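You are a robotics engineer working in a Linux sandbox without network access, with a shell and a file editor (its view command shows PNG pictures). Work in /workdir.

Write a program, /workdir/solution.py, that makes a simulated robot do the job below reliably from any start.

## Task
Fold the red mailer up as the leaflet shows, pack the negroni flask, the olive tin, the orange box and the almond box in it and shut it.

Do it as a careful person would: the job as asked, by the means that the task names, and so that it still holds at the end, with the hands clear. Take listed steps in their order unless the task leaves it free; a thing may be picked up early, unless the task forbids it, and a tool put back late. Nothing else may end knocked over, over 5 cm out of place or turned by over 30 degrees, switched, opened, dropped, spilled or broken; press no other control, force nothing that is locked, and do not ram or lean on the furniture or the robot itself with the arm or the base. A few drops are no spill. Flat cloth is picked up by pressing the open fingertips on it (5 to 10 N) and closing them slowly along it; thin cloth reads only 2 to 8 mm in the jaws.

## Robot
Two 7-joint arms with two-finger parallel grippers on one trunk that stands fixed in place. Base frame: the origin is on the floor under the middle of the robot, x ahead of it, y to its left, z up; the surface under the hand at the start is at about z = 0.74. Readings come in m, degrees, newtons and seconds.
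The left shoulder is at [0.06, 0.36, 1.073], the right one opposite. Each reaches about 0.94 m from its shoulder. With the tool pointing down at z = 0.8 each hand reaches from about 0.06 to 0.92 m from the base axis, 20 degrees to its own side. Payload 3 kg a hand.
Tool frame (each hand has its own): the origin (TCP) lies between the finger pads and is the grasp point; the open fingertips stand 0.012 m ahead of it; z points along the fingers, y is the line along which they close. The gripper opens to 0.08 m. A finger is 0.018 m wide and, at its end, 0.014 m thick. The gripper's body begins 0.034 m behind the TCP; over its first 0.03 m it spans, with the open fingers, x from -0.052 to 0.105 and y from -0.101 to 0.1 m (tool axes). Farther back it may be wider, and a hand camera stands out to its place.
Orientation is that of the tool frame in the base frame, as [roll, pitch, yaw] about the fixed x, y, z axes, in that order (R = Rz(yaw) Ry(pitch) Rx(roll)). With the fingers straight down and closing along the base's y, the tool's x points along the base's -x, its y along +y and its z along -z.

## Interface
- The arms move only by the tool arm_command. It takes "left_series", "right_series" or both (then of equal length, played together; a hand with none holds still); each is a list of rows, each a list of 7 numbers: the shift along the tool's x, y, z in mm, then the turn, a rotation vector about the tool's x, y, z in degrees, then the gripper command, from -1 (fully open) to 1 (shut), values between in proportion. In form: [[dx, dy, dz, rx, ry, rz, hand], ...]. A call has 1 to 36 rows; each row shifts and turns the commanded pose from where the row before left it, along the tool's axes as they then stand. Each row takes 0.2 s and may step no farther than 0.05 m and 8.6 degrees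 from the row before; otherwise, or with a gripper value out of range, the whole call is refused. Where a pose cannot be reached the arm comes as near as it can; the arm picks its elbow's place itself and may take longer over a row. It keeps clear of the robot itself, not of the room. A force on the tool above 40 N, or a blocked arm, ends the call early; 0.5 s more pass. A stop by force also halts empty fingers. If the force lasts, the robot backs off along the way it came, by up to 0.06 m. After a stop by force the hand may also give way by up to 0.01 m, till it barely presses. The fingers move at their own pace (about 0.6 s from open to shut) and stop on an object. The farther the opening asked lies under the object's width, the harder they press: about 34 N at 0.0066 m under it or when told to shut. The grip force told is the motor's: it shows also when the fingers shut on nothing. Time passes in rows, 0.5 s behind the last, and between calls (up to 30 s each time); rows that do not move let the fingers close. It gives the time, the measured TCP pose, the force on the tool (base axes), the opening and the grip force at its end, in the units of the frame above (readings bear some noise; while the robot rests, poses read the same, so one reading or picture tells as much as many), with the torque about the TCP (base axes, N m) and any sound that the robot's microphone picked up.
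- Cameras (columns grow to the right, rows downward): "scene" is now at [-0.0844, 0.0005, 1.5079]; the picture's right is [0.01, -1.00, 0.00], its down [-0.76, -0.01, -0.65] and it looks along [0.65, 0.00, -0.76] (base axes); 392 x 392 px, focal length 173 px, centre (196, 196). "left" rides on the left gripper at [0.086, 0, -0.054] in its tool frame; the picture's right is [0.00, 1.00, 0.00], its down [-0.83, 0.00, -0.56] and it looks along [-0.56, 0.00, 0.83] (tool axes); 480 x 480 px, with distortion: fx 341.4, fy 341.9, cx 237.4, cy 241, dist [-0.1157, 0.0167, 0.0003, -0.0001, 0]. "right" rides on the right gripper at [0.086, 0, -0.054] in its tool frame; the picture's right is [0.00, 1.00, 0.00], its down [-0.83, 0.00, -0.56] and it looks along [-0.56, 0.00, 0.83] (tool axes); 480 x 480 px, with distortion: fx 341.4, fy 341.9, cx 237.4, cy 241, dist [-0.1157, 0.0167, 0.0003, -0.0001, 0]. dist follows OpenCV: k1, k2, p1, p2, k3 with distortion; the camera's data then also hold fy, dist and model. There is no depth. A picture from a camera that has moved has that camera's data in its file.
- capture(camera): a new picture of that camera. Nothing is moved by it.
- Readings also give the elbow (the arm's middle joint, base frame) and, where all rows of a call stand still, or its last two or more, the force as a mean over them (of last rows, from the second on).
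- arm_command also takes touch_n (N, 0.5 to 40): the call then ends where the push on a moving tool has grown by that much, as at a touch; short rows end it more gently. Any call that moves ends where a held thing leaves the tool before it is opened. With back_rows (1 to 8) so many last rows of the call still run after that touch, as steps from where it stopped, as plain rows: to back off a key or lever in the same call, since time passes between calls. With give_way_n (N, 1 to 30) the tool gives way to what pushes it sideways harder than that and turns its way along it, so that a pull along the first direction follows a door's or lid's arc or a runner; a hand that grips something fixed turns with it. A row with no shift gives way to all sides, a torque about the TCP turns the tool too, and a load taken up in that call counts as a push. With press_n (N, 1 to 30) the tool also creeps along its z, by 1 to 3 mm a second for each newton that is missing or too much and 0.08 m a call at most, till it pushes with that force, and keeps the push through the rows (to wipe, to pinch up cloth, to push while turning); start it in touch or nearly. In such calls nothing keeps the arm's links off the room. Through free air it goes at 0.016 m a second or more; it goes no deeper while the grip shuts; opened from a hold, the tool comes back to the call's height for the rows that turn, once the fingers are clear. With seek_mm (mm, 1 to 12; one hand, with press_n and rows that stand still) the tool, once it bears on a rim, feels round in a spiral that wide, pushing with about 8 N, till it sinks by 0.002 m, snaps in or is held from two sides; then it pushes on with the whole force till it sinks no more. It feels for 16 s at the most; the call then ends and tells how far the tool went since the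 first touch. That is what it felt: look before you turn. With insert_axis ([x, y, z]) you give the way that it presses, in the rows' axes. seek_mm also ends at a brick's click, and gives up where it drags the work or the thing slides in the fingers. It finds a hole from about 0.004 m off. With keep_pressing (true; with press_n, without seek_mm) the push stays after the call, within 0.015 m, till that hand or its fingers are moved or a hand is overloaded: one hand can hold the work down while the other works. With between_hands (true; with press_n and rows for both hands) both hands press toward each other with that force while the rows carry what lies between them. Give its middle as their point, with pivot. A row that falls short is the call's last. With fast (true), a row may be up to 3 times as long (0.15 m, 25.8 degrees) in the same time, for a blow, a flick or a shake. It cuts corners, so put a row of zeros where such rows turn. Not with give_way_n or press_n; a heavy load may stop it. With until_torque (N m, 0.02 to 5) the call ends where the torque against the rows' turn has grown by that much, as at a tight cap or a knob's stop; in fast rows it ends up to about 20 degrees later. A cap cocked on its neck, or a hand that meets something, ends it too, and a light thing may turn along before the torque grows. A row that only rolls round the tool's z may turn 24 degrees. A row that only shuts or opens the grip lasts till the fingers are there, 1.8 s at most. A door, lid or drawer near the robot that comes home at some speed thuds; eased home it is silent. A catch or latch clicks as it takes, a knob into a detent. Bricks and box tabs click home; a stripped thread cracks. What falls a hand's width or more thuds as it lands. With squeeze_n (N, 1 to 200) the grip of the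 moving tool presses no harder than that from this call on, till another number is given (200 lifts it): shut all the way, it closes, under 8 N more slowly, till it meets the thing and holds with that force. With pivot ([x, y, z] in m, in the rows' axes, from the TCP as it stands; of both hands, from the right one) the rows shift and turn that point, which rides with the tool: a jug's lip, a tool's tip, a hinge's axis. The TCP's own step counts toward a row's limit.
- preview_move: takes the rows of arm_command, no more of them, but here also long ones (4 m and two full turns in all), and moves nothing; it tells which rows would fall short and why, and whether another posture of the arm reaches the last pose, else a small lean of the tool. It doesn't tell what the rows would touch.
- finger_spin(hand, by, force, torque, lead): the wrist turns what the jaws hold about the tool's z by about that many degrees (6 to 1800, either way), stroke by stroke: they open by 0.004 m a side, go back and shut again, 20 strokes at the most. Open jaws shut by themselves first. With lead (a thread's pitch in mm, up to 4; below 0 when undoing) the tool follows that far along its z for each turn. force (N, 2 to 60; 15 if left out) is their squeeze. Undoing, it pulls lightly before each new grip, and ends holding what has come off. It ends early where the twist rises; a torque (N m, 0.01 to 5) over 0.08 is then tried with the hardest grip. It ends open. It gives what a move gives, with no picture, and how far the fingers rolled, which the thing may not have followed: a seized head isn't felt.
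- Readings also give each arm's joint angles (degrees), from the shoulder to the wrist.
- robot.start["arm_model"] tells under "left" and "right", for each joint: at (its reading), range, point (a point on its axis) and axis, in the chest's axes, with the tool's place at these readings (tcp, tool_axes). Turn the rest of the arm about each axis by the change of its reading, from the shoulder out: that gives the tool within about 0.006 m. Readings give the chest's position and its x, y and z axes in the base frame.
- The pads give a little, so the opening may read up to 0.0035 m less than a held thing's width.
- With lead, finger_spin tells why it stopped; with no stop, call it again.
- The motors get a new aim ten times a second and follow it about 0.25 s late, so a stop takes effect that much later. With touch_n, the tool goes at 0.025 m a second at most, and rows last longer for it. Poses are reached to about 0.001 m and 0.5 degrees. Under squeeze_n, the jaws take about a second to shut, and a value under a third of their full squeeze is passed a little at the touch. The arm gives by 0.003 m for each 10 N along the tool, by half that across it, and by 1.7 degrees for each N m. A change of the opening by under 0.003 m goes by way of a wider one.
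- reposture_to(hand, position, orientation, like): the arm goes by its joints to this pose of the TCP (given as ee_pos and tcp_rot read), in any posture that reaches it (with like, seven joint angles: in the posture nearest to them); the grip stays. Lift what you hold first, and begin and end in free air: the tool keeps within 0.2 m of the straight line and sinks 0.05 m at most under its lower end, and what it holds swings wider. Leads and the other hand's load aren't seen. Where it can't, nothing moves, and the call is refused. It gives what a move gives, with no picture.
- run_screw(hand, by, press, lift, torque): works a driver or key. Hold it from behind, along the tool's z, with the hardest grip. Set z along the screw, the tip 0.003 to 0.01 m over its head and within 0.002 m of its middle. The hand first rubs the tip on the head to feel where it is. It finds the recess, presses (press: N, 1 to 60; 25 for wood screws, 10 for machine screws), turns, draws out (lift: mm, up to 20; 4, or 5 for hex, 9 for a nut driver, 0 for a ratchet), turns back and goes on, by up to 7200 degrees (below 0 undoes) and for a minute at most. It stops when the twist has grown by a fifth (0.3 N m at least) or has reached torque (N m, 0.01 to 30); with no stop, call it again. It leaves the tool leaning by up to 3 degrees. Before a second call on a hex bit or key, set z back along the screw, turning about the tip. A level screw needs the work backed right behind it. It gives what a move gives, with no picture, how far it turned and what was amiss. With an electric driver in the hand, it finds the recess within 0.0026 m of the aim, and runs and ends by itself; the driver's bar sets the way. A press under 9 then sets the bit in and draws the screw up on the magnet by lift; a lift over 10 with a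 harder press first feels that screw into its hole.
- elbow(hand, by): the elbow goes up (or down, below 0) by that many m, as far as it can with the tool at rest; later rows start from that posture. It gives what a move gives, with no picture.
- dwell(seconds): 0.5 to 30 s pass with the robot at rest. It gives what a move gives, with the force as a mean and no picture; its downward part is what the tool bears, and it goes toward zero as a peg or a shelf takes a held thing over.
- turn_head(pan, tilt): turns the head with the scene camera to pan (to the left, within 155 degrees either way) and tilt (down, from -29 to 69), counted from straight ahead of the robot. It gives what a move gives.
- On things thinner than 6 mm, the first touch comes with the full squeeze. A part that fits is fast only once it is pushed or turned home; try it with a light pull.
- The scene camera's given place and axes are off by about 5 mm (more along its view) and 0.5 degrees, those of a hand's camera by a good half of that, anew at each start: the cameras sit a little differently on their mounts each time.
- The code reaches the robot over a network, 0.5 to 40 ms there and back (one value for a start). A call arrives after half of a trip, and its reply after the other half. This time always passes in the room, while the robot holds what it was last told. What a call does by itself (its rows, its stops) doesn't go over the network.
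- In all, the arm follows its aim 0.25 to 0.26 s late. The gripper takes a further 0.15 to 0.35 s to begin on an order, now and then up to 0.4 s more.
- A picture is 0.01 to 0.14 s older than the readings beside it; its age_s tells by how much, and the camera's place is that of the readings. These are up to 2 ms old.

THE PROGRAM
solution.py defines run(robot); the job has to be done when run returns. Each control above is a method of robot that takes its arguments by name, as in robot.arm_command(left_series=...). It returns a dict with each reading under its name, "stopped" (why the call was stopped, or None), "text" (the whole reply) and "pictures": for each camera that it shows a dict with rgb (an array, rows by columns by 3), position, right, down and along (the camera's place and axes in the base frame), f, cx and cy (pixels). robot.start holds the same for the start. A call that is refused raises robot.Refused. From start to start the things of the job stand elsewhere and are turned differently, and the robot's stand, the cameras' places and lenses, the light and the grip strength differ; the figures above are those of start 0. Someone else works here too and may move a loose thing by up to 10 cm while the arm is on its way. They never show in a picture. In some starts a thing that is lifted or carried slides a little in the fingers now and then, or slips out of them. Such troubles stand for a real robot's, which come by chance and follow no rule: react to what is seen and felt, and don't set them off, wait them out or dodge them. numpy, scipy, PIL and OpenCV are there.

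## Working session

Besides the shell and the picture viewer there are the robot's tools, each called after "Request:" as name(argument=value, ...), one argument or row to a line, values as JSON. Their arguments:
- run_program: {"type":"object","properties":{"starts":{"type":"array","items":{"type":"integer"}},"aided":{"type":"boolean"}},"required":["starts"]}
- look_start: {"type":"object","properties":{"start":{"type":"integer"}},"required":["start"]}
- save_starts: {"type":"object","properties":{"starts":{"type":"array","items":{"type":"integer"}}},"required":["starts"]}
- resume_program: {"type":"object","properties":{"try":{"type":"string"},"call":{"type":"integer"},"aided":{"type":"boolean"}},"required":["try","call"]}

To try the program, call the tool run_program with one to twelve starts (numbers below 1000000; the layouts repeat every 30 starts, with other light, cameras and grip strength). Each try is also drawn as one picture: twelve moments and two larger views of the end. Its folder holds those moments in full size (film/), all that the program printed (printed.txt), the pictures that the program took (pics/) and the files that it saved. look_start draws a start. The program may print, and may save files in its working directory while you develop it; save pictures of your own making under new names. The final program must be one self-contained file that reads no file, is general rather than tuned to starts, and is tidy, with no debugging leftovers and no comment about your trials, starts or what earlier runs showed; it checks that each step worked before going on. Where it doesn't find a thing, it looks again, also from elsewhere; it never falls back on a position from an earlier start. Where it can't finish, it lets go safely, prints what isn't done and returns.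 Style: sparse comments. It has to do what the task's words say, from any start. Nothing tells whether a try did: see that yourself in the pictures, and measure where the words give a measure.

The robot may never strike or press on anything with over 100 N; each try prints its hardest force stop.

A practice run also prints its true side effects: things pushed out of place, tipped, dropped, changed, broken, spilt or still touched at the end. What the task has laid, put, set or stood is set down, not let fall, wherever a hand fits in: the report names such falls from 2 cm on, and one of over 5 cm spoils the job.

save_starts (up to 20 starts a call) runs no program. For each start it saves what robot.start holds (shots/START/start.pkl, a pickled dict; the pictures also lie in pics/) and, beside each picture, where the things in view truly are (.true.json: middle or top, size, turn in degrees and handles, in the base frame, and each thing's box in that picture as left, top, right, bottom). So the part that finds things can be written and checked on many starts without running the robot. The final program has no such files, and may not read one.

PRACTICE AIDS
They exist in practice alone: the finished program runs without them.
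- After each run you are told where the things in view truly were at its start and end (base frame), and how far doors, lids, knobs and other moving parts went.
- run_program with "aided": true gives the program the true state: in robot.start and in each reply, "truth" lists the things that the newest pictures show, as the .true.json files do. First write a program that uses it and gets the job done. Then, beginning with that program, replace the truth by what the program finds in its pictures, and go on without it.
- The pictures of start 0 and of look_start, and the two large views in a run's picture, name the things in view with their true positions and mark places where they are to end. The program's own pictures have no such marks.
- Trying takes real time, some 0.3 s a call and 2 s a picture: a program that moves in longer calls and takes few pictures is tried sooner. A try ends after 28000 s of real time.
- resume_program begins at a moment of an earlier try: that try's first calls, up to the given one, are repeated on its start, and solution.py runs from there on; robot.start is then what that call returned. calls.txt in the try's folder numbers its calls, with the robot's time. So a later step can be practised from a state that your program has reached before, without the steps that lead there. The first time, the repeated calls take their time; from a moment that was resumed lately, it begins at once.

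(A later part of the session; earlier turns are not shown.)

View /workdir/dev/v.png

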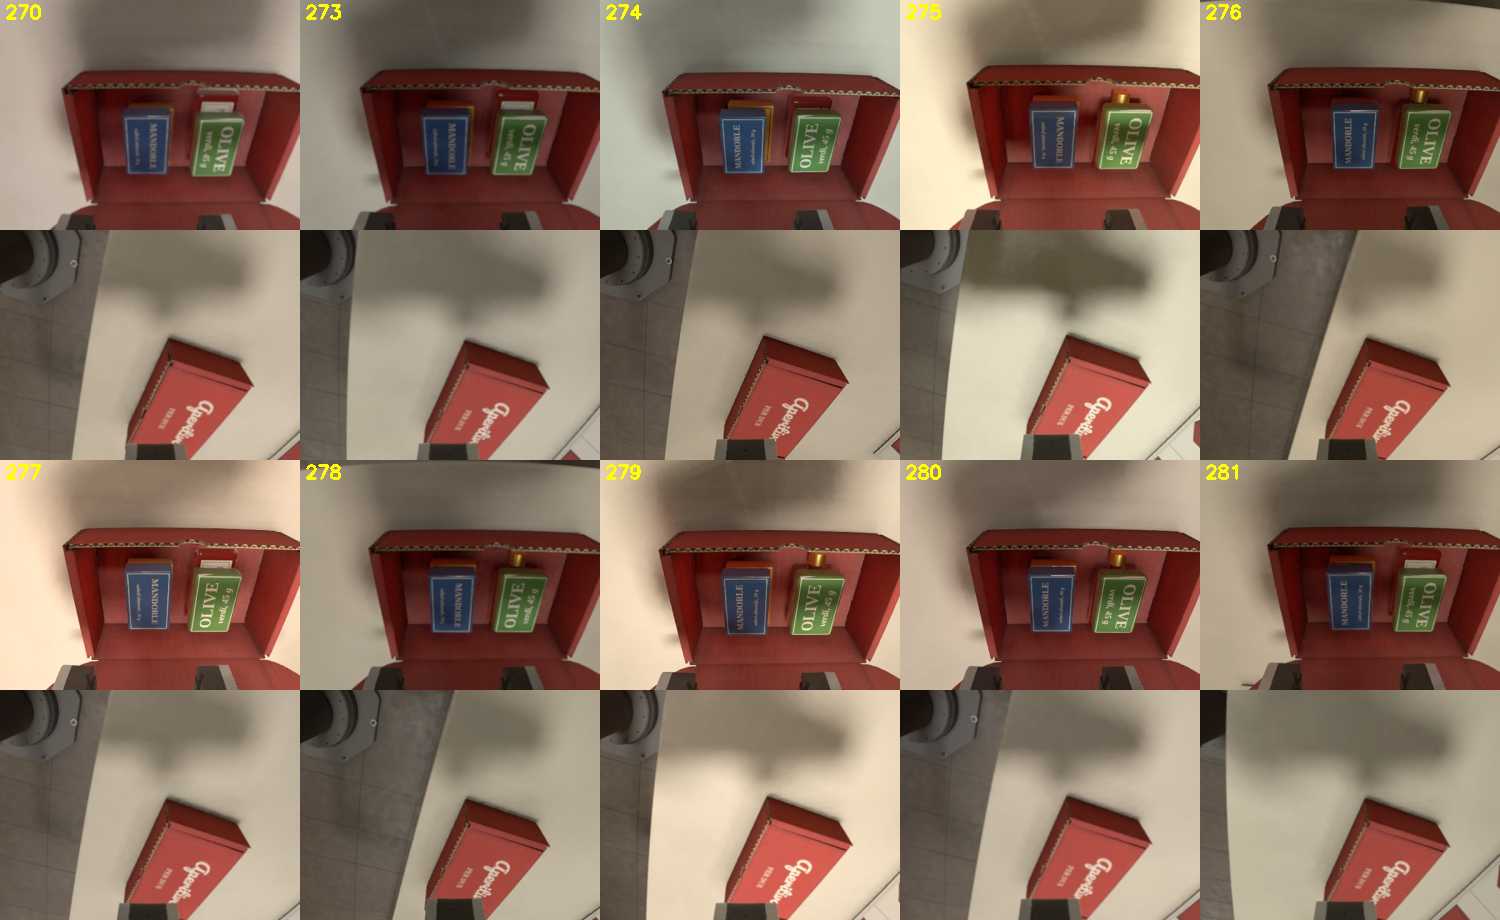

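Request:
run_program(
  starts=[282,283,284,285,286,287,288,289,290,291],
)

```text
start 282: the program ran to its end; ended at 768 s after 501 calls; force stops 0; side effects: none; picture: runs/127_start282/film.png
truly, at the start (base frame, m): red mailer middle [0.505, 0.055, 0.741], turned -107.0 degrees; negroni flask middle [0.6, 0.336, 0.749], turned 157.0 degrees; red mailer inside top [0.509, 0.053, 0.743], turned -107.0 degrees; olive tin middle [0.757, 0.274, 0.749], turned -150.0 degrees; orange box middle [0.639, -0.25, 0.749], turned 51.0 degrees; almond box middle [0.459, -0.272, 0.75], turned -121.0 degrees; red mailer left front ear middle [0.457, 0.196, 0.741], turned to -0.0 degrees (shut 90.0, open 0.0); red mailer left wall top middle [0.552, 0.208, 0.741], turned to 0.0 degrees (shut 90.0, open 0.0); red mailer left outer wall middle [0.543, 0.177, 0.741], turned to -0.0 degrees (shut 90.0, open 0.0); red mailer left inner wall middle [0.562, 0.239, 0.741], turned to 0.0 degrees (shut 90.0, open 0.0); red mailer left back ear middle [0.624, 0.145, 0.741], turned to 0.0 degrees (shut 90.0, open 0.0); red mailer front wall middle [0.421, 0.08, 0.741], turned to 0.0 degrees (shut 90.0, open 0.0); red mailer right back ear middle [0.553, -0.087, 0.741], turned to 0.0 degrees (shut 90.0, open 0.0); red mailer right lid wing middle [0.642, -0.101, 0.741], turned to 0.0 degrees (shut 90.0, open 0.0); red mailer right inner wall middle [0.449, -0.13, 0.741], turned to 0.0 degrees (shut 90.0, open 0.0); red mailer back wall middle [0.59, 0.029, 0.741], turned to -0.0 degrees (shut 90.0, open 0.0)
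truly, at the end (base frame, m): red mailer middle [0.597, -0.009, 0.741], turned -91.0 degrees; red mailer left wall top middle [0.598, 0.087, 0.801], turned to 80.7 degrees (shut 90.0, open 0.0); red mailer left lid wing middle [0.598, 0.077, 0.776], turned to 92.8 degrees (shut 90.0, open 0.0); red mailer left outer wall middle [0.598, 0.09, 0.771], turned to 89.6 degrees (shut 90.0, open 0.0); red mailer left inner wall middle [0.598, 0.083, 0.773], turned to 98.6 degrees (shut 90.0, open 0.0); red mailer right wall top middle [0.596, -0.104, 0.801], turned to 81.1 degrees (shut 90.0, open 0.0); red mailer lid middle [0.597, -0.009, 0.798], turned to 91.0 degrees (shut 90.0, open 0.0); red mailer right outer wall middle [0.596, -0.107, 0.771], turned to 89.6 degrees (shut 90.0, open 0.0); red mailer front wall middle [0.537, -0.008, 0.771], turned to 88.7 degrees (shut 90.0, open 0.0); red mailer tuck flap middle [0.54, -0.008, 0.77], turned to 88.6 degrees (shut 90.0, open 0.0); red mailer right inner wall middle [0.596, -0.1, 0.773], turned to 98.1 degrees (shut 90.0, open 0.0); red mailer right lid wing middle [0.596, -0.094, 0.776], turned to 92.9 degrees (shut 90.0, open 0.0); red mailer back wall middle [0.655, -0.009, 0.771], turned to 91.3 degrees (shut 90.0, open 0.0)
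truly, parts that move: red mailer left front ear turns from 90 (shut) to 0 (open) degrees: -0 at the start, -60.3 to 147.2 on the way, 89.5 at the end; red mailer left wall top turns from 90 (shut) to 0 (open) degrees: 0 at the start, -0.1 to 98.2 on the way, 80.7 at the end; red mailer left outer wall turns from 90 (shut) to 0 (open) degrees: -0 at the start, -1.7 to 90.4 on the way, 89.6 at the end; red mailer left inner wall turns from 90 (shut) to 0 (open) degrees: 0 at the start, 0 to 109.5 on the way, 98.6 at the end; red mailer left back ear turns from 90 (shut) to 0 (open) degrees: 0 at the start, -31.8 to 149.6 on the way, 89.5 at the end; red mailer front wall turns from 90 (shut) to 0 (open) degrees: 0 at the start, 0 to 155.6 on the way, 88.7 at the end; red mailer right back ear turns from 90 (shut) to 0 (open) degrees: 0 at the start, -31.8 to 141.3 on the way, 89.5 at the end; red mailer right lid wing turns from 90 (shut) to 0 (open) degrees: 0 at the start, 0 to 172 on the way, 92.9 at the end
The mailer is folded, packed and shut.

start 283: the program ran to its end; ended at 673 s after 403 calls; force stops 0; side effects: none; picture: runs/127_start283/film.png
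truly, at the start (base frame, m): red mailer middle [0.539, 0.025, 0.741], turned -110.0 degrees; negroni flask middle [0.726, 0.251, 0.749], turned -168.0 degrees; red mailer inside top [0.543, 0.024, 0.743], turned -110.0 degrees; olive tin middle [0.629, 0.337, 0.749], turned 82.0 degrees; orange box middle [0.618, -0.362, 0.749], turned -161.0 degrees; almond box middle [0.48, -0.393, 0.75], turned 56.0 degrees; red mailer left front ear middle [0.498, 0.169, 0.741], turned to -0.0 degrees (shut 90.0, open 0.0); red mailer right back ear middle [0.579, -0.118, 0.741], turned to 0.0 degrees (shut 90.0, open 0.0); red mailer left inner wall middle [0.605, 0.207, 0.741], turned to 0.0 degrees (shut 90.0, open 0.0); red mailer right inner wall middle [0.473, -0.156, 0.741], turned to 0.0 degrees (shut 90.0, open 0.0); red mailer left wall top middle [0.594, 0.176, 0.741], turned to 0.0 degrees (shut 90.0, open 0.0); red mailer right lid wing middle [0.667, -0.138, 0.741], turned to 0.0 degrees (shut 90.0, open 0.0); red mailer right wall top middle [0.484, -0.126, 0.741], turned to 0.0 degrees (shut 90.0, open 0.0); red mailer left outer wall middle [0.583, 0.145, 0.741], turned to -0.0 degrees (shut 90.0, open 0.0); red mailer right outer wall middle [0.495, -0.095, 0.741], turned to -0.0 degrees (shut 90.0, open 0.0); red mailer front wall middle [0.456, 0.055, 0.741], turned to 0.0 degrees (shut 90.0, open 0.0)
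truly, at the end (base frame, m): red mailer left wall top middle [0.597, 0.089, 0.801], turned to 81.0 degrees (shut 90.0, open 0.0); red mailer left lid wing middle [0.596, 0.08, 0.776], turned to 92.6 degrees (shut 90.0, open 0.0); red mailer left outer wall middle [0.597, 0.092, 0.771], turned to 89.6 degrees (shut 90.0, open 0.0); red mailer left inner wall middle [0.596, 0.085, 0.773], turned to 98.2 degrees (shut 90.0, open 0.0); red mailer right wall top middle [0.59, -0.101, 0.801], turned to 80.7 degrees (shut 90.0, open 0.0); red mailer right outer wall middle [0.59, -0.105, 0.771], turned to 89.6 degrees (shut 90.0, open 0.0); red mailer lid middle [0.594, -0.006, 0.798], turned to 91.0 degrees (shut 90.0, open 0.0); red mailer right inner wall middle [0.59, -0.097, 0.773], turned to 98.5 degrees (shut 90.0, open 0.0); red mailer front wall middle [0.534, -0.004, 0.771], turned to 88.7 degrees (shut 90.0, open 0.0); red mailer tuck flap middle [0.537, -0.004, 0.77], turned to 88.6 degrees (shut 90.0, open 0.0); red mailer right lid wing middle [0.59, -0.092, 0.776], turned to 93.4 degrees (shut 90.0, open 0.0); red mailer back wall middle [0.652, -0.008, 0.771], turned to 91.3 degrees (shut 90.0, open 0.0); leaflet middle [0.944, -0.085, 0.873], turned -86.0 degrees
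truly, parts that move: red mailer left front ear turns from 90 (shut) to 0 (open) degrees: -0 at the start, -56.2 to 147.5 on the way, 89.5 at the end; red mailer right back ear turns from 90 (shut) to 0 (open) degrees: 0 at the start, -31.3 to 144.3 on the way, 89.5 at the end; red mailer left inner wall turns from 90 (shut) to 0 (open) degrees: 0 at the start, 0 to 109.8 on the way, 98.2 at the end; red mailer right inner wall turns from 90 (shut) to 0 (open) degrees: 0 at the start, 0 to 109.6 on the way, 98.5 at the end; red mailer left wall top turns from 90 (shut) to 0 (open) degrees: 0 at the start, -0.1 to 98.1 on the way, 81 at the end; red mailer right lid wing turns from 90 (shut) to 0 (open) degrees: 0 at the start, 0 to 172 on the way, 93.4 at the end; red mailer right wall top turns from 90 (shut) to 0 (open) degrees: 0 at the start, 0 to 95.9 on the way, 80.7 at the end; red mailer left outer wall turns from 90 (shut) to 0 (open) degrees: -0 at the start, -1.8 to 90.4 on the way, 89.6 at the end
The mailer is folded, packed and shut.

start 284: the program ran to its end; ended at 670 s after 405 calls; force stops 0; side effects: none; picture: runs/127_start284/film.png
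truly, at the start (base frame, m): red mailer middle [0.511, -0.052, 0.741], turned -86.0 degrees; negroni flask middle [0.588, 0.373, 0.749], turned 129.0 degrees; red mailer inside top [0.515, -0.052, 0.743], turned -86.0 degrees; olive tin middle [0.765, 0.184, 0.749], turned 129.0 degrees; orange box middle [0.582, -0.336, 0.749], turned 66.0 degrees; almond box middle [0.712, -0.239, 0.75], turned -107.0 degrees; red mailer right inner wall middle [0.524, -0.245, 0.741], turned to 0.0 degrees (shut 90.0, open 0.0); red mailer right back ear middle [0.606, -0.167, 0.741], turned to 0.0 degrees (shut 90.0, open 0.0); red mailer right wall top middle [0.522, -0.212, 0.741], turned to 0.0 degrees (shut 90.0, open 0.0); red mailer right outer wall middle [0.52, -0.179, 0.741], turned to -0.0 degrees (shut 90.0, open 0.0); red mailer right lid wing middle [0.695, -0.148, 0.741], turned to 0.0 degrees (shut 90.0, open 0.0); red mailer left back ear middle [0.59, 0.075, 0.741], turned to 0.0 degrees (shut 90.0, open 0.0); red mailer left lid wing middle [0.68, 0.069, 0.741], turned to 0.0 degrees (shut 90.0, open 0.0); red mailer left inner wall middle [0.498, 0.141, 0.741], turned to 0.0 degrees (shut 90.0, open 0.0); red mailer left wall top middle [0.5, 0.109, 0.741], turned to 0.0 degrees (shut 90.0, open 0.0); red mailer right front ear middle [0.432, -0.179, 0.741], turned to -0.0 degrees (shut 90.0, open 0.0)
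truly, at the end (base frame, m): red mailer middle [0.593, 0.001, 0.741], turned -92.0 degrees; red mailer left wall top middle [0.596, 0.096, 0.801], turned to 80.6 degrees (shut 90.0, open 0.0); red mailer left lid wing middle [0.596, 0.087, 0.776], turned to 92.5 degrees (shut 90.0, open 0.0); red mailer left outer wall middle [0.596, 0.099, 0.771], turned to 89.6 degrees (shut 90.0, open 0.0); red mailer left inner wall middle [0.596, 0.092, 0.773], turned to 98.7 degrees (shut 90.0, open 0.0); red mailer right wall top middle [0.59, -0.094, 0.801], turned to 80.9 degrees (shut 90.0, open 0.0); red mailer right outer wall middle [0.59, -0.098, 0.771], turned to 89.6 degrees (shut 90.0, open 0.0); red mailer lid middle [0.593, 0.001, 0.798], turned to 91.1 degrees (shut 90.0, open 0.0); red mailer front wall middle [0.534, 0.003, 0.771], turned to 89.1 degrees (shut 90.0, open 0.0); red mailer right inner wall middle [0.59, -0.09, 0.773], turned to 98.3 degrees (shut 90.0, open 0.0); red mailer tuck flap middle [0.537, 0.003, 0.77], turned to 88.5 degrees (shut 90.0, open 0.0); red mailer back wall middle [0.651, -0.001, 0.771], turned to 91.2 degrees (shut 90.0, open 0.0); leaflet middle [0.942, -0.038, 0.873], turned -84.0 degrees
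truly, parts that move: red mailer right inner wall turns from 90 (shut) to 0 (open) degrees: 0 at the start, 0 to 109.4 on the way, 98.3 at the end; red mailer right back ear turns from 90 (shut) to 0 (open) degrees: 0 at the start, -32.1 to 143.6 on the way, 89.5 at the end; red mailer right wall top turns from 90 (shut) to 0 (open) degrees: 0 at the start, 0 to 98.2 on the way, 80.9 at the end; red mailer right outer wall turns from 90 (shut) to 0 (open) degrees: -0 at the start, -0.5 to 90.5 on the way, 89.6 at the end; red mailer right lid wing turns from 90 (shut) to 0 (open) degrees: 0 at the start, 0 to 172 on the way, 92.8 at the end; red mailer left back ear turns from 90 (shut) to 0 (open) degrees: 0 at the start, -32.1 to 155.2 on the way, 89.5 at the end; red mailer left lid wing turns from 90 (shut) to 0 (open) degrees: 0 at the start, -0.6 to 172 on the way, 92.5 at the end; red mailer left inner wall turns from 90 (shut) to 0 (open) degrees: 0 at the start, 0 to 107.7 on the way, 98.7 at the end
The mailer is folded, packed and shut.

start 285: the program ran to its end; ended at 653 s after 383 calls; force stops 0; side effects: none; picture: runs/127_start285/film.png
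truly, at the start (base frame, m): red mailer middle [0.494, -0.079, 0.741], turned -89.0 degrees; negroni flask middle [0.483, 0.219, 0.749], turned 116.0 degrees; red mailer inside top [0.498, -0.079, 0.743], turned -89.0 degrees; olive tin middle [0.688, 0.105, 0.749], turned -56.0 degrees; orange box middle [0.537, -0.531, 0.749], turned -124.0 degrees; almond box middle [0.507, -0.377, 0.75], turned 47.0 degrees; red mailer left wall top middle [0.491, 0.082, 0.741], turned to 0.0 degrees (shut 90.0, open 0.0); red mailer left inner wall middle [0.491, 0.114, 0.741], turned to 0.0 degrees (shut 90.0, open 0.0); red mailer left outer wall middle [0.492, 0.049, 0.741], turned to -0.0 degrees (shut 90.0, open 0.0); red mailer left back ear middle [0.579, 0.044, 0.741], turned to 0.0 degrees (shut 90.0, open 0.0); red mailer left front ear middle [0.405, 0.041, 0.741], turned to -0.0 degrees (shut 90.0, open 0.0); red mailer left lid wing middle [0.669, 0.033, 0.741], turned to 0.0 degrees (shut 90.0, open 0.0); red mailer back wall middle [0.583, -0.077, 0.741], turned to -0.0 degrees (shut 90.0, open 0.0); red mailer right inner wall middle [0.498, -0.272, 0.741], turned to 0.0 degrees (shut 90.0, open 0.0); red mailer right wall top middle [0.497, -0.24, 0.741], turned to 0.0 degrees (shut 90.0, open 0.0); red mailer front wall middle [0.406, -0.08, 0.741], turned to 0.0 degrees (shut 90.0, open 0.0)
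truly, at the end (base frame, m): red mailer middle [0.571, -0.005, 0.741], turned -92.0 degrees; red mailer left wall top middle [0.574, 0.09, 0.801], turned to 80.9 degrees (shut 90.0, open 0.0); red mailer left lid wing middle [0.574, 0.081, 0.776], turned to 93.1 degrees (shut 90.0, open 0.0); red mailer left outer wall middle [0.574, 0.094, 0.771], turned to 89.6 degrees (shut 90.0, open 0.0); red mailer left inner wall middle [0.574, 0.087, 0.773], turned to 98.4 degrees (shut 90.0, open 0.0); red mailer right wall top middle [0.568, -0.1, 0.801], turned to 81.3 degrees (shut 90.0, open 0.0); red mailer right outer wall middle [0.568, -0.103, 0.771], turned to 89.6 degrees (shut 90.0, open 0.0); red mailer lid middle [0.571, -0.005, 0.798], turned to 91.0 degrees (shut 90.0, open 0.0); red mailer front wall middle [0.512, -0.003, 0.771], turned to 89.1 degrees (shut 90.0, open 0.0); red mailer tuck flap middle [0.515, -0.003, 0.77], turned to 88.5 degrees (shut 90.0, open 0.0); red mailer right inner wall middle [0.568, -0.096, 0.773], turned to 97.9 degrees (shut 90.0, open 0.0); red mailer back wall middle [0.63, -0.007, 0.771], turned to 91.3 degrees (shut 90.0, open 0.0); leaflet middle [0.891, -0.064, 0.873], turned -88.0 degrees
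truly, parts that move: red mailer left wall top turns from 90 (shut) to 0 (open) degrees: 0 at the start, 0 to 97.7 on the way, 80.9 at the end; red mailer left inner wall turns from 90 (shut) to 0 (open) degrees: 0 at the start, 0 to 109.2 on the way, 98.4 at the end; red mailer left outer wall turns from 90 (shut) to 0 (open) degrees: -0 at the start, -1.9 to 90.4 on the way, 89.6 at the end; red mailer left back ear turns from 90 (shut) to 0 (open) degrees: 0 at the start, -31.4 to 148.3 on the way, 89.5 at the end; red mailer left front ear turns from 90 (shut) to 0 (open) degrees: -0 at the start, -58.2 to 148.2 on the way, 89.5 at the end; red mailer left lid wing turns from 90 (shut) to 0 (open) degrees: 0 at the start, -2.3 to 172 on the way, 93.1 at the end; red mailer back wall turns from 90 (shut) to 0 (open) degrees: -0 at the start, -0.2 to 150.1 on the way, 91.3 at the end; red mailer right inner wall turns from 90 (shut) to 0 (open) degrees: 0 at the start, 0 to 106.4 on the way, 97.9 at the end
The mailer is folded, packed and shut.

start 286: the program ran to its end; ended at 671 s after 404 calls; force stops 0; side effects: none; picture: runs/127_start286/film.png
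truly, at the start (base frame, m): red mailer middle [0.484, -0.066, 0.741], turned -89.0 degrees; negroni flask middle [0.538, 0.268, 0.749], turned 165.0 degrees; red mailer inside top [0.488, -0.066, 0.743], turned -89.0 degrees; olive tin middle [0.625, 0.176, 0.749], turned -91.0 degrees; orange box middle [0.506, -0.338, 0.749], turned -160.0 degrees; almond box middle [0.475, -0.489, 0.75], turned -18.0 degrees; red mailer right inner wall middle [0.486, -0.26, 0.741], turned to 0.0 degrees (shut 90.0, open 0.0); red mailer right wall top middle [0.486, -0.227, 0.741], turned to 0.0 degrees (shut 90.0, open 0.0); red mailer right back ear middle [0.573, -0.187, 0.741], turned to 0.0 degrees (shut 90.0, open 0.0); red mailer right outer wall middle [0.486, -0.194, 0.741], turned to -0.0 degrees (shut 90.0, open 0.0); red mailer left inner wall middle [0.483, 0.127, 0.741], turned to 0.0 degrees (shut 90.0, open 0.0); red mailer left wall top middle [0.483, 0.094, 0.741], turned to 0.0 degrees (shut 90.0, open 0.0); red mailer left back ear middle [0.57, 0.056, 0.741], turned to 0.0 degrees (shut 90.0, open 0.0); red mailer left outer wall middle [0.483, 0.062, 0.741], turned to -0.0 degrees (shut 90.0, open 0.0); red mailer right lid wing middle [0.662, -0.173, 0.741], turned to 0.0 degrees (shut 90.0, open 0.0); red mailer left lid wing middle [0.66, 0.044, 0.741], turned to 0.0 degrees (shut 90.0, open 0.0)
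truly, at the end (base frame, m): red mailer middle [0.569, -0.002, 0.741], turned -94.0 degrees; red mailer left wall top middle [0.576, 0.093, 0.801], turned to 81.8 degrees (shut 90.0, open 0.0); red mailer left lid wing middle [0.575, 0.084, 0.776], turned to 92.7 degrees (shut 90.0, open 0.0); red mailer left outer wall middle [0.576, 0.097, 0.771], turned to 89.6 degrees (shut 90.0, open 0.0); red mailer left inner wall middle [0.575, 0.089, 0.772], turned to 97.4 degrees (shut 90.0, open 0.0); red mailer right wall top middle [0.563, -0.097, 0.801], turned to 80.9 degrees (shut 90.0, open 0.0); red mailer right outer wall middle [0.563, -0.1, 0.771], turned to 89.6 degrees (shut 90.0, open 0.0); red mailer lid middle [0.57, -0.002, 0.798], turned to 91.0 degrees (shut 90.0, open 0.0); red mailer right inner wall middle [0.563, -0.093, 0.773], turned to 98.3 degrees (shut 90.0, open 0.0); red mailer front wall middle [0.51, 0.002, 0.771], turned to 89.0 degrees (shut 90.0, open 0.0); red mailer tuck flap middle [0.513, 0.002, 0.77], turned to 88.6 degrees (shut 90.0, open 0.0); red mailer back wall middle [0.627, -0.006, 0.771], turned to 91.3 degrees (shut 90.0, open 0.0); leaflet middle [0.902, -0.105, 0.873], turned -93.0 degrees
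truly, parts that move: red mailer right inner wall turns from 90 (shut) to 0 (open) degrees: 0 at the start, 0 to 109.2 on the way, 98.3 at the end; red mailer right wall top turns from 90 (shut) to 0 (open) degrees: 0 at the start, 0 to 94.2 on the way, 80.9 at the end; red mailer right back ear turns from 90 (shut) to 0 (open) degrees: 0 at the start, -33.4 to 140.4 on the way, 89.5 at the end; red mailer right outer wall turns from 90 (shut) to 0 (open) degrees: -0 at the start, -0.2 to 90.5 on the way, 89.6 at the end; red mailer left inner wall turns from 90 (shut) to 0 (open) degrees: 0 at the start, 0 to 109.2 on the way, 97.4 at the end; red mailer left wall top turns from 90 (shut) to 0 (open) degrees: 0 at the start, -0.3 to 98 on the way, 81.8 at the end; red mailer left back ear turns from 90 (shut) to 0 (open) degrees: 0 at the start, -33.4 to 146 on the way, 89.5 at the end; red mailer left outer wall turns from 90 (shut) to 0 (open) degrees: -0 at the start, -1.7 to 90.4 on the way, 89.6 at the end
The mailer is folded, packed and shut.

start 287: the program ran to its end; ended at 649 s after 378 calls; force stops 0; side effects: none; picture: runs/127_start287/film.png
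truly, at the start (base frame, m): red mailer middle [0.614, -0.158, 0.741], turned -89.0 degrees; negroni flask middle [0.583, 0.148, 0.749], turned 19.0 degrees; red mailer inside top [0.618, -0.158, 0.743], turned -89.0 degrees; olive tin middle [0.763, 0.08, 0.749], turned 68.0 degrees; orange box middle [0.796, -0.448, 0.749], turned -156.0 degrees; almond box middle [0.692, -0.44, 0.75], turned 15.0 degrees; red mailer right front ear middle [0.53, -0.281, 0.741], turned to -0.0 degrees (shut 90.0, open 0.0); red mailer right inner wall middle [0.618, -0.351, 0.741], turned to 0.0 degrees (shut 90.0, open 0.0); red mailer right wall top middle [0.618, -0.319, 0.741], turned to 0.0 degrees (shut 90.0, open 0.0); red mailer left inner wall middle [0.61, 0.035, 0.741], turned to 0.0 degrees (shut 90.0, open 0.0); red mailer right outer wall middle [0.617, -0.286, 0.741], turned to -0.0 degrees (shut 90.0, open 0.0); red mailer left wall top middle [0.611, 0.003, 0.741], turned to 0.0 degrees (shut 90.0, open 0.0); red mailer left outer wall middle [0.612, -0.03, 0.741], turned to -0.0 degrees (shut 90.0, open 0.0); red mailer left front ear middle [0.525, -0.039, 0.741], turned to -0.0 degrees (shut 90.0, open 0.0); red mailer front wall middle [0.526, -0.16, 0.741], turned to 0.0 degrees (shut 90.0, open 0.0); red mailer left back ear middle [0.699, -0.035, 0.741], turned to 0.0 degrees (shut 90.0, open 0.0)
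truly, at the end (base frame, m): red mailer left wall top middle [0.599, 0.087, 0.801], turned to 81.2 degrees (shut 90.0, open 0.0); red mailer left lid wing middle [0.599, 0.078, 0.776], turned to 93.2 degrees (shut 90.0, open 0.0); red mailer left outer wall middle [0.599, 0.091, 0.771], turned to 89.6 degrees (shut 90.0, open 0.0); red mailer left inner wall middle [0.599, 0.083, 0.773], turned to 98.0 degrees (shut 90.0, open 0.0); red mailer right wall top middle [0.591, -0.103, 0.801], turned to 81.4 degrees (shut 90.0, open 0.0); red mailer right outer wall middle [0.591, -0.106, 0.771], turned to 89.6 degrees (shut 90.0, open 0.0); red mailer lid middle [0.595, -0.008, 0.798], turned to 91.0 degrees (shut 90.0, open 0.0); red mailer front wall middle [0.536, -0.005, 0.771], turned to 89.1 degrees (shut 90.0, open 0.0); red mailer tuck flap middle [0.539, -0.006, 0.77], turned to 88.6 degrees (shut 90.0, open 0.0); red mailer back wall middle [0.653, -0.01, 0.771], turned to 91.3 degrees (shut 90.0, open 0.0)
truly, parts that move: red mailer right front ear turns from 90 (shut) to 0 (open) degrees: -0 at the start, -59.9 to 150 on the way, 89.5 at the end; red mailer right inner wall turns from 90 (shut) to 0 (open) degrees: 0 at the start, 0 to 109.8 on the way, 97.9 at the end; red mailer right wall top turns from 90 (shut) to 0 (open) degrees: 0 at the start, 0 to 98 on the way, 81.4 at the end; red mailer left inner wall turns from 90 (shut) to 0 (open) degrees: 0 at the start, 0 to 100.3 on the way, 98 at the end; red mailer right outer wall turns from 90 (shut) to 0 (open) degrees: -0 at the start, -0.7 to 90.4 on the way, 89.6 at the end; red mailer left wall top turns from 90 (shut) to 0 (open) degrees: 0 at the start, -0.1 to 98.4 on the way, 81.2 at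 the end; red mailer left outer wall turns from 90 (shut) to 0 (open) degrees: -0 at the start, -1.6 to 90.4 on the way, 89.6 at the end; red mailer left front ear turns from 90 (shut) to 0 (open) degrees: -0 at the start, -59.9 to 149.1 on the way, 89.5 at the end
The mailer is folded, packed and shut.

start 288: the program ran to its end; ended at 681 s after 405 calls; force stops 0; side effects: none; picture: runs/127_start288/film.png
truly, at the start (base frame, m): red mailer middle [0.525, -0.013, 0.741], turned -118.0 degrees; negroni flask middle [0.436, 0.285, 0.749], turned -116.0 degrees; red mailer inside top [0.529, -0.015, 0.743], turned -118.0 degrees; olive tin middle [0.523, 0.274, 0.749], turned -105.0 degrees; orange box middle [0.414, -0.34, 0.749], turned -151.0 degrees; almond box middle [0.652, -0.284, 0.75], turned -75.0 degrees; red mailer left inner wall middle [0.617, 0.157, 0.741], turned to 0.0 degrees (shut 90.0, open 0.0); red mailer left wall top middle [0.601, 0.128, 0.741], turned to 0.0 degrees (shut 90.0, open 0.0); red mailer left outer wall middle [0.586, 0.099, 0.741], turned to -0.0 degrees (shut 90.0, open 0.0); red mailer left back ear middle [0.659, 0.052, 0.741], turned to 0.0 degrees (shut 90.0, open 0.0); red mailer left front ear middle [0.506, 0.134, 0.741], turned to -0.0 degrees (shut 90.0, open 0.0); red mailer right inner wall middle [0.433, -0.183, 0.741], turned to 0.0 degrees (shut 90.0, open 0.0); red mailer right back ear middle [0.544, -0.161, 0.741], turned to 0.0 degrees (shut 90.0, open 0.0); red mailer right wall top middle [0.449, -0.155, 0.741], turned to 0.0 degrees (shut 90.0, open 0.0); leaflet middle [0.895, 0.032, 0.873], turned -86.0 degrees; red mailer left lid wing middle [0.732, -0.002, 0.741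], turned to 0.0 degrees (shut 90.0, open 0.0)
truly, at the end (base frame, m): red mailer middle [0.585, -0.007, 0.741], turned -89.0 degrees; red mailer left wall top middle [0.583, 0.088, 0.801], turned to 81.7 degrees (shut 90.0, open 0.0); red mailer left lid wing middle [0.584, 0.079, 0.776], turned to 93.2 degrees (shut 90.0, open 0.0); red mailer left outer wall middle [0.583, 0.092, 0.771], turned to 89.6 degrees (shut 90.0, open 0.0); red mailer left inner wall middle [0.583, 0.084, 0.772], turned to 97.5 degrees (shut 90.0, open 0.0); red mailer right wall top middle [0.587, -0.102, 0.801], turned to 81.2 degrees (shut 90.0, open 0.0); red mailer lid middle [0.585, -0.007, 0.798], turned to 91.1 degrees (shut 90.0, open 0.0); red mailer right outer wall middle [0.587, -0.105, 0.771], turned to 89.6 degrees (shut 90.0, open 0.0); red mailer front wall middle [0.525, -0.008, 0.771], turned to 89.1 degrees (shut 90.0, open 0.0); red mailer tuck flap middle [0.529, -0.008, 0.77], turned to 88.5 degrees (shut 90.0, open 0.0); red mailer right inner wall middle [0.586, -0.098, 0.773], turned to 98.0 degrees (shut 90.0, open 0.0); red mailer back wall middle [0.643, -0.006, 0.771], turned to 91.2 degrees (shut 90.0, open 0.0); leaflet middle [0.895, 0.032, 0.873], turned -86.0 degrees
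truly, parts that move: red mailer left inner wall turns from 90 (shut) to 0 (open) degrees: 0 at the start, 0 to 109.7 on the way, 97.5 at the end; red mailer left wall top turns from 90 (shut) to 0 (open) degrees: 0 at the start, -0.1 to 98.9 on the way, 81.7 at the end; red mailer left outer wall turns from 90 (shut) to 0 (open) degrees: -0 at the start, -1.5 to 90.3 on the way, 89.6 at the end; red mailer left back ear turns from 90 (shut) to 0 (open) degrees: 0 at the start, -32.5 to 147.5 on the way, 89.5 at the end; red mailer left front ear turns from 90 (shut) to 0 (open) degrees: -0 at the start, -61.1 to 147.2 on the way, 89.5 at the end; red mailer right inner wall turns from 90 (shut) to 0 (open) degrees: 0 at the start, 0 to 111.2 on the way, 98 at the end; red mailer right back ear turns from 90 (shut) to 0 (open) degrees: 0 at the start, -32.5 to 141.9 on the way, 89.5 at the end; red mailer right wall top turns from 90 (shut) to 0 (open) degrees: 0 at the start, 0 to 97.8 on the way, 81.2 at the end
The mailer is folded, packed and shut.

start 289: the program ran to its end; ended at 660 s after 383 calls; force stops 0; side effects: none; picture: runs/127_start289/film.png
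truly, at the start (base frame, m): red mailer middle [0.624, -0.098, 0.741], turned 138.0 degrees; negroni flask middle [0.548, 0.144, 0.749], turned 168.0 degrees; red mailer inside top [0.621, -0.101, 0.743], turned 138.0 degrees; olive tin middle [0.628, 0.234, 0.749], turned -155.0 degrees; orange box middle [0.727, -0.369, 0.749], turned -159.0 degrees; almond box middle [0.581, -0.451, 0.75], turned 57.0 degrees; red mailer left lid wing middle [0.586, -0.302, 0.741], turned to 0.0 degrees (shut 90.0, open 0.0); red mailer right front ear middle [0.592, 0.048, 0.741], turned to -0.0 degrees (shut 90.0, open 0.0); red mailer left back ear middle [0.655, -0.243, 0.741], turned to 0.0 degrees (shut 90.0, open 0.0); red mailer tuck flap middle [0.451, -0.29, 0.741], turned to -0.0 degrees (shut 90.0, open 0.0); red mailer lid middle [0.506, -0.228, 0.741], turned to -0.0 degrees (shut 90.0, open 0.0); red mailer right wall top middle [0.504, 0.01, 0.741], turned to 0.0 degrees (shut 90.0, open 0.0); red mailer right inner wall middle [0.48, 0.032, 0.741], turned to 0.0 degrees (shut 90.0, open 0.0); red mailer right outer wall middle [0.529, -0.012, 0.741], turned to -0.0 degrees (shut 90.0, open 0.0); red mailer front wall middle [0.683, -0.032, 0.741], turned to 0.0 degrees (shut 90.0, open 0.0); red mailer back wall middle [0.564, -0.163, 0.741], turned to -0.0 degrees (shut 90.0, open 0.0)
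truly, at the end (base frame, m): red mailer middle [0.593, -0.007, 0.741], turned -92.0 degrees; red mailer left wall top middle [0.596, 0.088, 0.801], turned to 82.2 degrees (shut 90.0, open 0.0); red mailer left front ear middle [0.562, 0.089, 0.771], turned to 89.5 degrees (shut 90.0, open 0.0); red mailer left lid wing middle [0.596, 0.079, 0.776], turned to 92.8 degrees (shut 90.0, open 0.0); red mailer left outer wall middle [0.596, 0.092, 0.771], turned to 89.6 degrees (shut 90.0, open 0.0); red mailer left inner wall middle [0.596, 0.084, 0.772], turned to 97.0 degrees (shut 90.0, open 0.0); red mailer right wall top middle [0.59, -0.102, 0.801], turned to 79.9 degrees (shut 90.0, open 0.0); red mailer lid middle [0.593, -0.007, 0.798], turned to 91.0 degrees (shut 90.0, open 0.0); red mailer front wall middle [0.533, -0.005, 0.771], turned to 87.2 degrees (shut 90.0, open 0.0); red mailer right outer wall middle [0.59, -0.105, 0.771], turned to 89.6 degrees (shut 90.0, open 0.0); red mailer tuck flap middle [0.537, -0.005, 0.77], turned to 88.5 degrees (shut 90.0, open 0.0); red mailer right inner wall middle [0.59, -0.098, 0.773], turned to 99.3 degrees (shut 90.0, open 0.0); red mailer back wall middle [0.651, -0.009, 0.771], turned to 91.3 degrees (shut 90.0, open 0.0); leaflet middle [0.958, -0.147, 0.873], turned -91.0 degrees
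truly, parts that move: red mailer left lid wing turns from 90 (shut) to 0 (open) degrees: 0 at the start, -0.7 to 172 on the way, 92.8 at the end; red mailer right front ear turns from 90 (shut) to 0 (open) degrees: -0 at the start, -46.3 to 149.9 on the way, 89.5 at the end; red mailer left back ear turns from 90 (shut) to 0 (open) degrees: 0 at the start, -31.5 to 148.2 on the way, 89.5 at the end; red mailer tuck flap turns from 90 (shut) to 0 (open) degrees: -0 at the start, -0 to 113.2 on the way, 88.5 at the end; red mailer lid turns from 90 (shut) to 0 (open) degrees: -0 at the start, -4.6 to 91.2 on the way, 91 at the end; red mailer right wall top turns from 90 (shut) to 0 (open) degrees: 0 at the start, 0 to 89.9 on the way, 79.9 at the end; red mailer right inner wall turns from 90 (shut) to 0 (open) degrees: 0 at the start, 0 to 111.4 on the way, 99.3 at the end; red mailer right outer wall turns from 90 (shut) to 0 (open) degrees: -0 at the start, -0.6 to 90.5 on the way, 89.6 at the end
The mailer is folded, packed and shut.

start 290: the program ran to its end; ended at 680 s after 408 calls; force stops 0; side effects: none; picture: runs/127_start290/film.png
truly, at the start (base frame, m): red mailer middle [0.55, 0.012, 0.741], turned -118.0 degrees; negroni flask middle [0.655, 0.39, 0.749], turned -53.0 degrees; red mailer inside top [0.553, 0.01, 0.743], turned -118.0 degrees; olive tin middle [0.744, 0.269, 0.749], turned -104.0 degrees; orange box middle [0.597, -0.293, 0.749], turned -34.0 degrees; almond box middle [0.615, -0.42, 0.75], turned 142.0 degrees; red mailer left front ear middle [0.529, 0.16, 0.741], turned to -0.0 degrees (shut 90.0, open 0.0); red mailer left inner wall middle [0.64, 0.183, 0.741], turned to 0.0 degrees (shut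 90.0, open 0.0); red mailer left wall top middle [0.625, 0.154, 0.741], turned to 0.0 degrees (shut 90.0, open 0.0); red mailer left outer wall middle [0.609, 0.125, 0.741], turned to -0.0 degrees (shut 90.0, open 0.0); red mailer right inner wall middle [0.46, -0.159, 0.741], turned to 0.0 degrees (shut 90.0, open 0.0); red mailer right wall top middle [0.475, -0.131, 0.741], turned to 0.0 degrees (shut 90.0, open 0.0); red mailer right back ear middle [0.571, -0.136, 0.741], turned to 0.0 degrees (shut 90.0, open 0.0); red mailer front wall middle [0.472, 0.053, 0.741], turned to 0.0 degrees (shut 90.0, open 0.0); red mailer right outer wall middle [0.49, -0.101, 0.741], turned to -0.0 degrees (shut 90.0, open 0.0); red mailer right lid wing middle [0.656, -0.166, 0.741], turned to 0.0 degrees (shut 90.0, open 0.0)
truly, at the end (base frame, m): red mailer left wall top middle [0.599, 0.087, 0.801], turned to 81.1 degrees (shut 90.0, open 0.0); red mailer left lid wing middle [0.599, 0.078, 0.776], turned to 93.1 degrees (shut 90.0, open 0.0); red mailer left outer wall middle [0.599, 0.091, 0.771], turned to 89.6 degrees (shut 90.0, open 0.0); red mailer left inner wall middle [0.599, 0.083, 0.773], turned to 98.1 degrees (shut 90.0, open 0.0); red mailer right wall top middle [0.594, -0.103, 0.801], turned to 80.3 degrees (shut 90.0, open 0.0); red mailer right outer wall middle [0.594, -0.106, 0.771], turned to 89.6 degrees (shut 90.0, open 0.0); red mailer lid middle [0.597, -0.008, 0.798], turned to 91.0 degrees (shut 90.0, open 0.0); red mailer front wall middle [0.537, -0.006, 0.771], turned to 88.4 degrees (shut 90.0, open 0.0); red mailer right inner wall middle [0.595, -0.099, 0.773], turned to 98.9 degrees (shut 90.0, open 0.0); red mailer tuck flap middle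 [0.54, -0.006, 0.77], turned to 88.6 degrees (shut 90.0, open 0.0); red mailer back wall middle [0.655, -0.009, 0.771], turned to 91.3 degrees (shut 90.0, open 0.0)
truly, parts that move: red mailer left front ear turns from 90 (shut) to 0 (open) degrees: -0 at the start, -52.9 to 149.4 on the way, 89.5 at the end; red mailer left inner wall turns from 90 (shut) to 0 (open) degrees: 0 at the start, 0 to 104 on the way, 98.1 at the end; red mailer left wall top turns from 90 (shut) to 0 (open) degrees: 0 at the start, -0.1 to 98.2 on the way, 81.1 at the end; red mailer left outer wall turns from 90 (shut) to 0 (open) degrees: -0 at the start, -2.7 to 90.4 on the way, 89.6 at the end; red mailer right inner wall turns from 90 (shut) to 0 (open) degrees: 0 at the start, 0 to 109.5 on the way, 98.9 at the end; red mailer right wall top turns from 90 (shut) to 0 (open) degrees: 0 at the start, 0 to 95.7 on the way, 80.3 at the end; red mailer right back ear turns from 90 (shut) to 0 (open) degrees: 0 at the start, -33.4 to 144.8 on the way, 89.5 at the end; red mailer front wall turns from 90 (shut) to 0 (open) degrees: 0 at the start, 0 to 153.4 on the way, 88.4 at the end
The mailer is folded, packed and shut.

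start 291: the program ran to its end; ended at 644 s after 441 calls; force stops 0; side effects: none; picture: runs/127_start291/film.png
truly, at the start (base frame, m): red mailer middle [0.565, -0.113, 0.741], turned -109.0 degrees; negroni flask middle [0.532, 0.224, 0.749], turned 40.0 degrees; red mailer inside top [0.568, -0.115, 0.743], turned -109.0 degrees; olive tin middle [0.709, 0.163, 0.749], turned -68.0 degrees; orange box middle [0.777, -0.347, 0.749], turned 61.0 degrees; almond box middle [0.589, -0.538, 0.75], turned 15.0 degrees; red mailer left front ear middle [0.521, 0.029, 0.741], turned to -0.0 degrees (shut 90.0, open 0.0); red mailer left inner wall middle [0.627, 0.069, 0.741], turned to 0.0 degrees (shut 90.0, open 0.0); red mailer left wall top middle [0.617, 0.039, 0.741], turned to 0.0 degrees (shut 90.0, open 0.0); red mailer left outer wall middle [0.606, 0.008, 0.741], turned to -0.0 degrees (shut 90.0, open 0.0); red mailer right inner wall middle [0.502, -0.296, 0.741], turned to 0.0 degrees (shut 90.0, open 0.0); red mailer front wall middle [0.481, -0.085, 0.741], turned to 0.0 degrees (shut 90.0, open 0.0); red mailer right wall top middle [0.512, -0.266, 0.741], turned to 0.0 degrees (shut 90.0, open 0.0); red mailer left back ear middle [0.686, -0.027, 0.741], turned to 0.0 degrees (shut 90.0, open 0.0); red mailer right outer wall middle [0.523, -0.235, 0.741], turned to -0.0 degrees (shut 90.0, open 0.0); red mailer right back ear middle [0.608, -0.256, 0.741], turned to 0.0 degrees (shut 90.0, open 0.0)
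truly, at the end (base frame, m): red mailer middle [0.601, -0.007, 0.741], turned -89.0 degrees; negroni flask middle [0.604, 0.028, 0.752], turned 1.0 degrees; red mailer inside top [0.605, -0.007, 0.743], turned -89.0 degrees; olive tin middle [0.673, 0.454, 0.749], turned 0.0 degrees; orange box middle [0.605, -0.476, 0.749], turned 0.0 degrees; almond box middle [0.593, -0.549, 0.75], turned 15.0 degrees; red mailer left lid wing middle [0.664, 0.102, 0.859], turned to 1.3 degrees (shut 90.0, open 0.0); red mailer tuck flap middle [0.669, -0.006, 0.941], turned to 0.6 degrees (shut 90.0, open 0.0); red mailer left wall top middle [0.6, 0.088, 0.801], turned to 81.1 degrees (shut 90.0, open 0.0); red mailer left outer wall middle [0.599, 0.091, 0.771], turned to 89.6 degrees (shut 90.0, open 0.0); red mailer left inner wall middle [0.6, 0.084, 0.773], turned to 98.1 degrees (shut 90.0, open 0.0); red mailer lid middle [0.666, -0.006, 0.858], turned to 1.0 degrees (shut 90.0, open 0.0); red mailer front wall middle [0.542, -0.008, 0.771], turned to 89.4 degrees (shut 90.0, open 0.0); red mailer back wall middle [0.662, -0.006, 0.771], turned to 86.6 degrees (shut 90.0, open 0.0); red mailer right lid wing middle [0.667, -0.115, 0.859], turned to 1.4 degrees (shut 90.0, open 0.0)
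truly, parts that move: red mailer left front ear turns from 90 (shut) to 0 (open) degrees: -0 at the start, -60.3 to 148.8 on the way, 89.5 at the end; red mailer left inner wall turns from 90 (shut) to 0 (open) degrees: 0 at the start, 0 to 110 on the way, 98.1 at the end; red mailer left wall top turns from 90 (shut) to 0 (open) degrees: 0 at the start, 0 to 98.3 on the way, 81.1 at the end; red mailer left outer wall turns from 90 (shut) to 0 (open) degrees: -0 at the start, -1.9 to 90.4 on the way, 89.6 at the end; red mailer right inner wall turns from 90 (shut) to 0 (open) degrees: 0 at the start, 0 to 109.4 on the way, 98.5 at the end; red mailer front wall turns from 90 (shut) to 0 (open) degrees: 0 at the start, 0 to 155.6 on the way, 89.4 at the end; red mailer right wall top turns from 90 (shut) to 0 (open) degrees: 0 at the start, 0 to 96.6 on the way, 80.7 at the end; red mailer left back ear turns from 90 (shut) to 0 (open) degrees: 0 at the start, -33 to 147.7 on the way, 89.5 at the end
Trouble: can't get hold of the orange box
Trouble: can't get hold of the orange box
Trouble: can't get hold of the orange box
Not done: pack the four things; fold the lid's tuck flap; fold the lid's right wing; fold the lid's left wing; shut the lid.
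```

```bash
cd /workdir && grep -n -i -E "truth|open\(|imwrite|pickle|\.save|debug|trial|start [0-9]|todo|sleep" solution.py; echo ---; grep -n "print(" solution.py; echo ---; grep -n "#" solution.py | head -80; echo ---; python3 -m pyflakes solution.py 2>&1 | head; python3 - <<'E'
import ast,re
s=open('solution.py').read()
t=ast.parse(s)
names=[n.name for n in ast.walk(t) if isinstance(n,(ast.FunctionDef,ast.ClassDef))]
for n in t.body:
    if isinstance(n,ast.Assign):
        for x in ast.walk(n.targets[0]):
            if isinstance(x,ast.Name): names.append(x.id)
print('unused:',[n for n in names if len(re.findall(r'\b'+n+r'\b',s))<2])
E
```

```text
---
776:                print(f"Trouble: {error}")
802:                print(f"Trouble while letting go: {error}")
1060:            print(f"Sliding was cut short: {error}")
1526:            print(f"Not done: {'; '.join(step[0] for step in steps[i:])}.")
1528:    print("The mailer is folded, packed and shut.")
---
65:# ---------------------------------------------------------------- shapes
68:MIDDLE = np.array([0.0, 55.0, 0.0])  # of the flat blank
70:# length, width, height
121:    folds["back"][1].append({"base": 18, "back": 18})  # tipped over onto the lid
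160:# ---------------------------------------------------------------- vision
162:# yellow and pink, as they look inside the mailer
185:        # Closing bridges the card's tan cut edges.
465:# ---------------------------------------------------------------- arms
650:# ---------------------------------------------------------------- hand poses at the mailer
651:# m is 1 on the mailer's right side and -1 on its left.
723:# ---------------------------------------------------------------- the job
725:# x, y, z, azimuth and lean of the left hand; the right one mirrors it
769:                # These two can look right from afar and still need pressing home.
813:    # -------- looking
893:    # -------- handling the four things
1004:    # -------- the flat blank
1088:    # -------- front and back wall
1117:        # The holding hand is turned aside to keep the two wrists apart.
1218:        # The holding hand makes way for the lid's wing.
1229:    # -------- the side walls
1313:        # The other hand sets the back wall upright, so that the inner wall clears its ear.
1380:    # -------- packing
1432:    # -------- the lid
1500:        # The jaws stay narrow at first, lest the lid lag and the flap's edge get in between them.
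---
python3.13: No module named pyflakes
unused: ['run']
```

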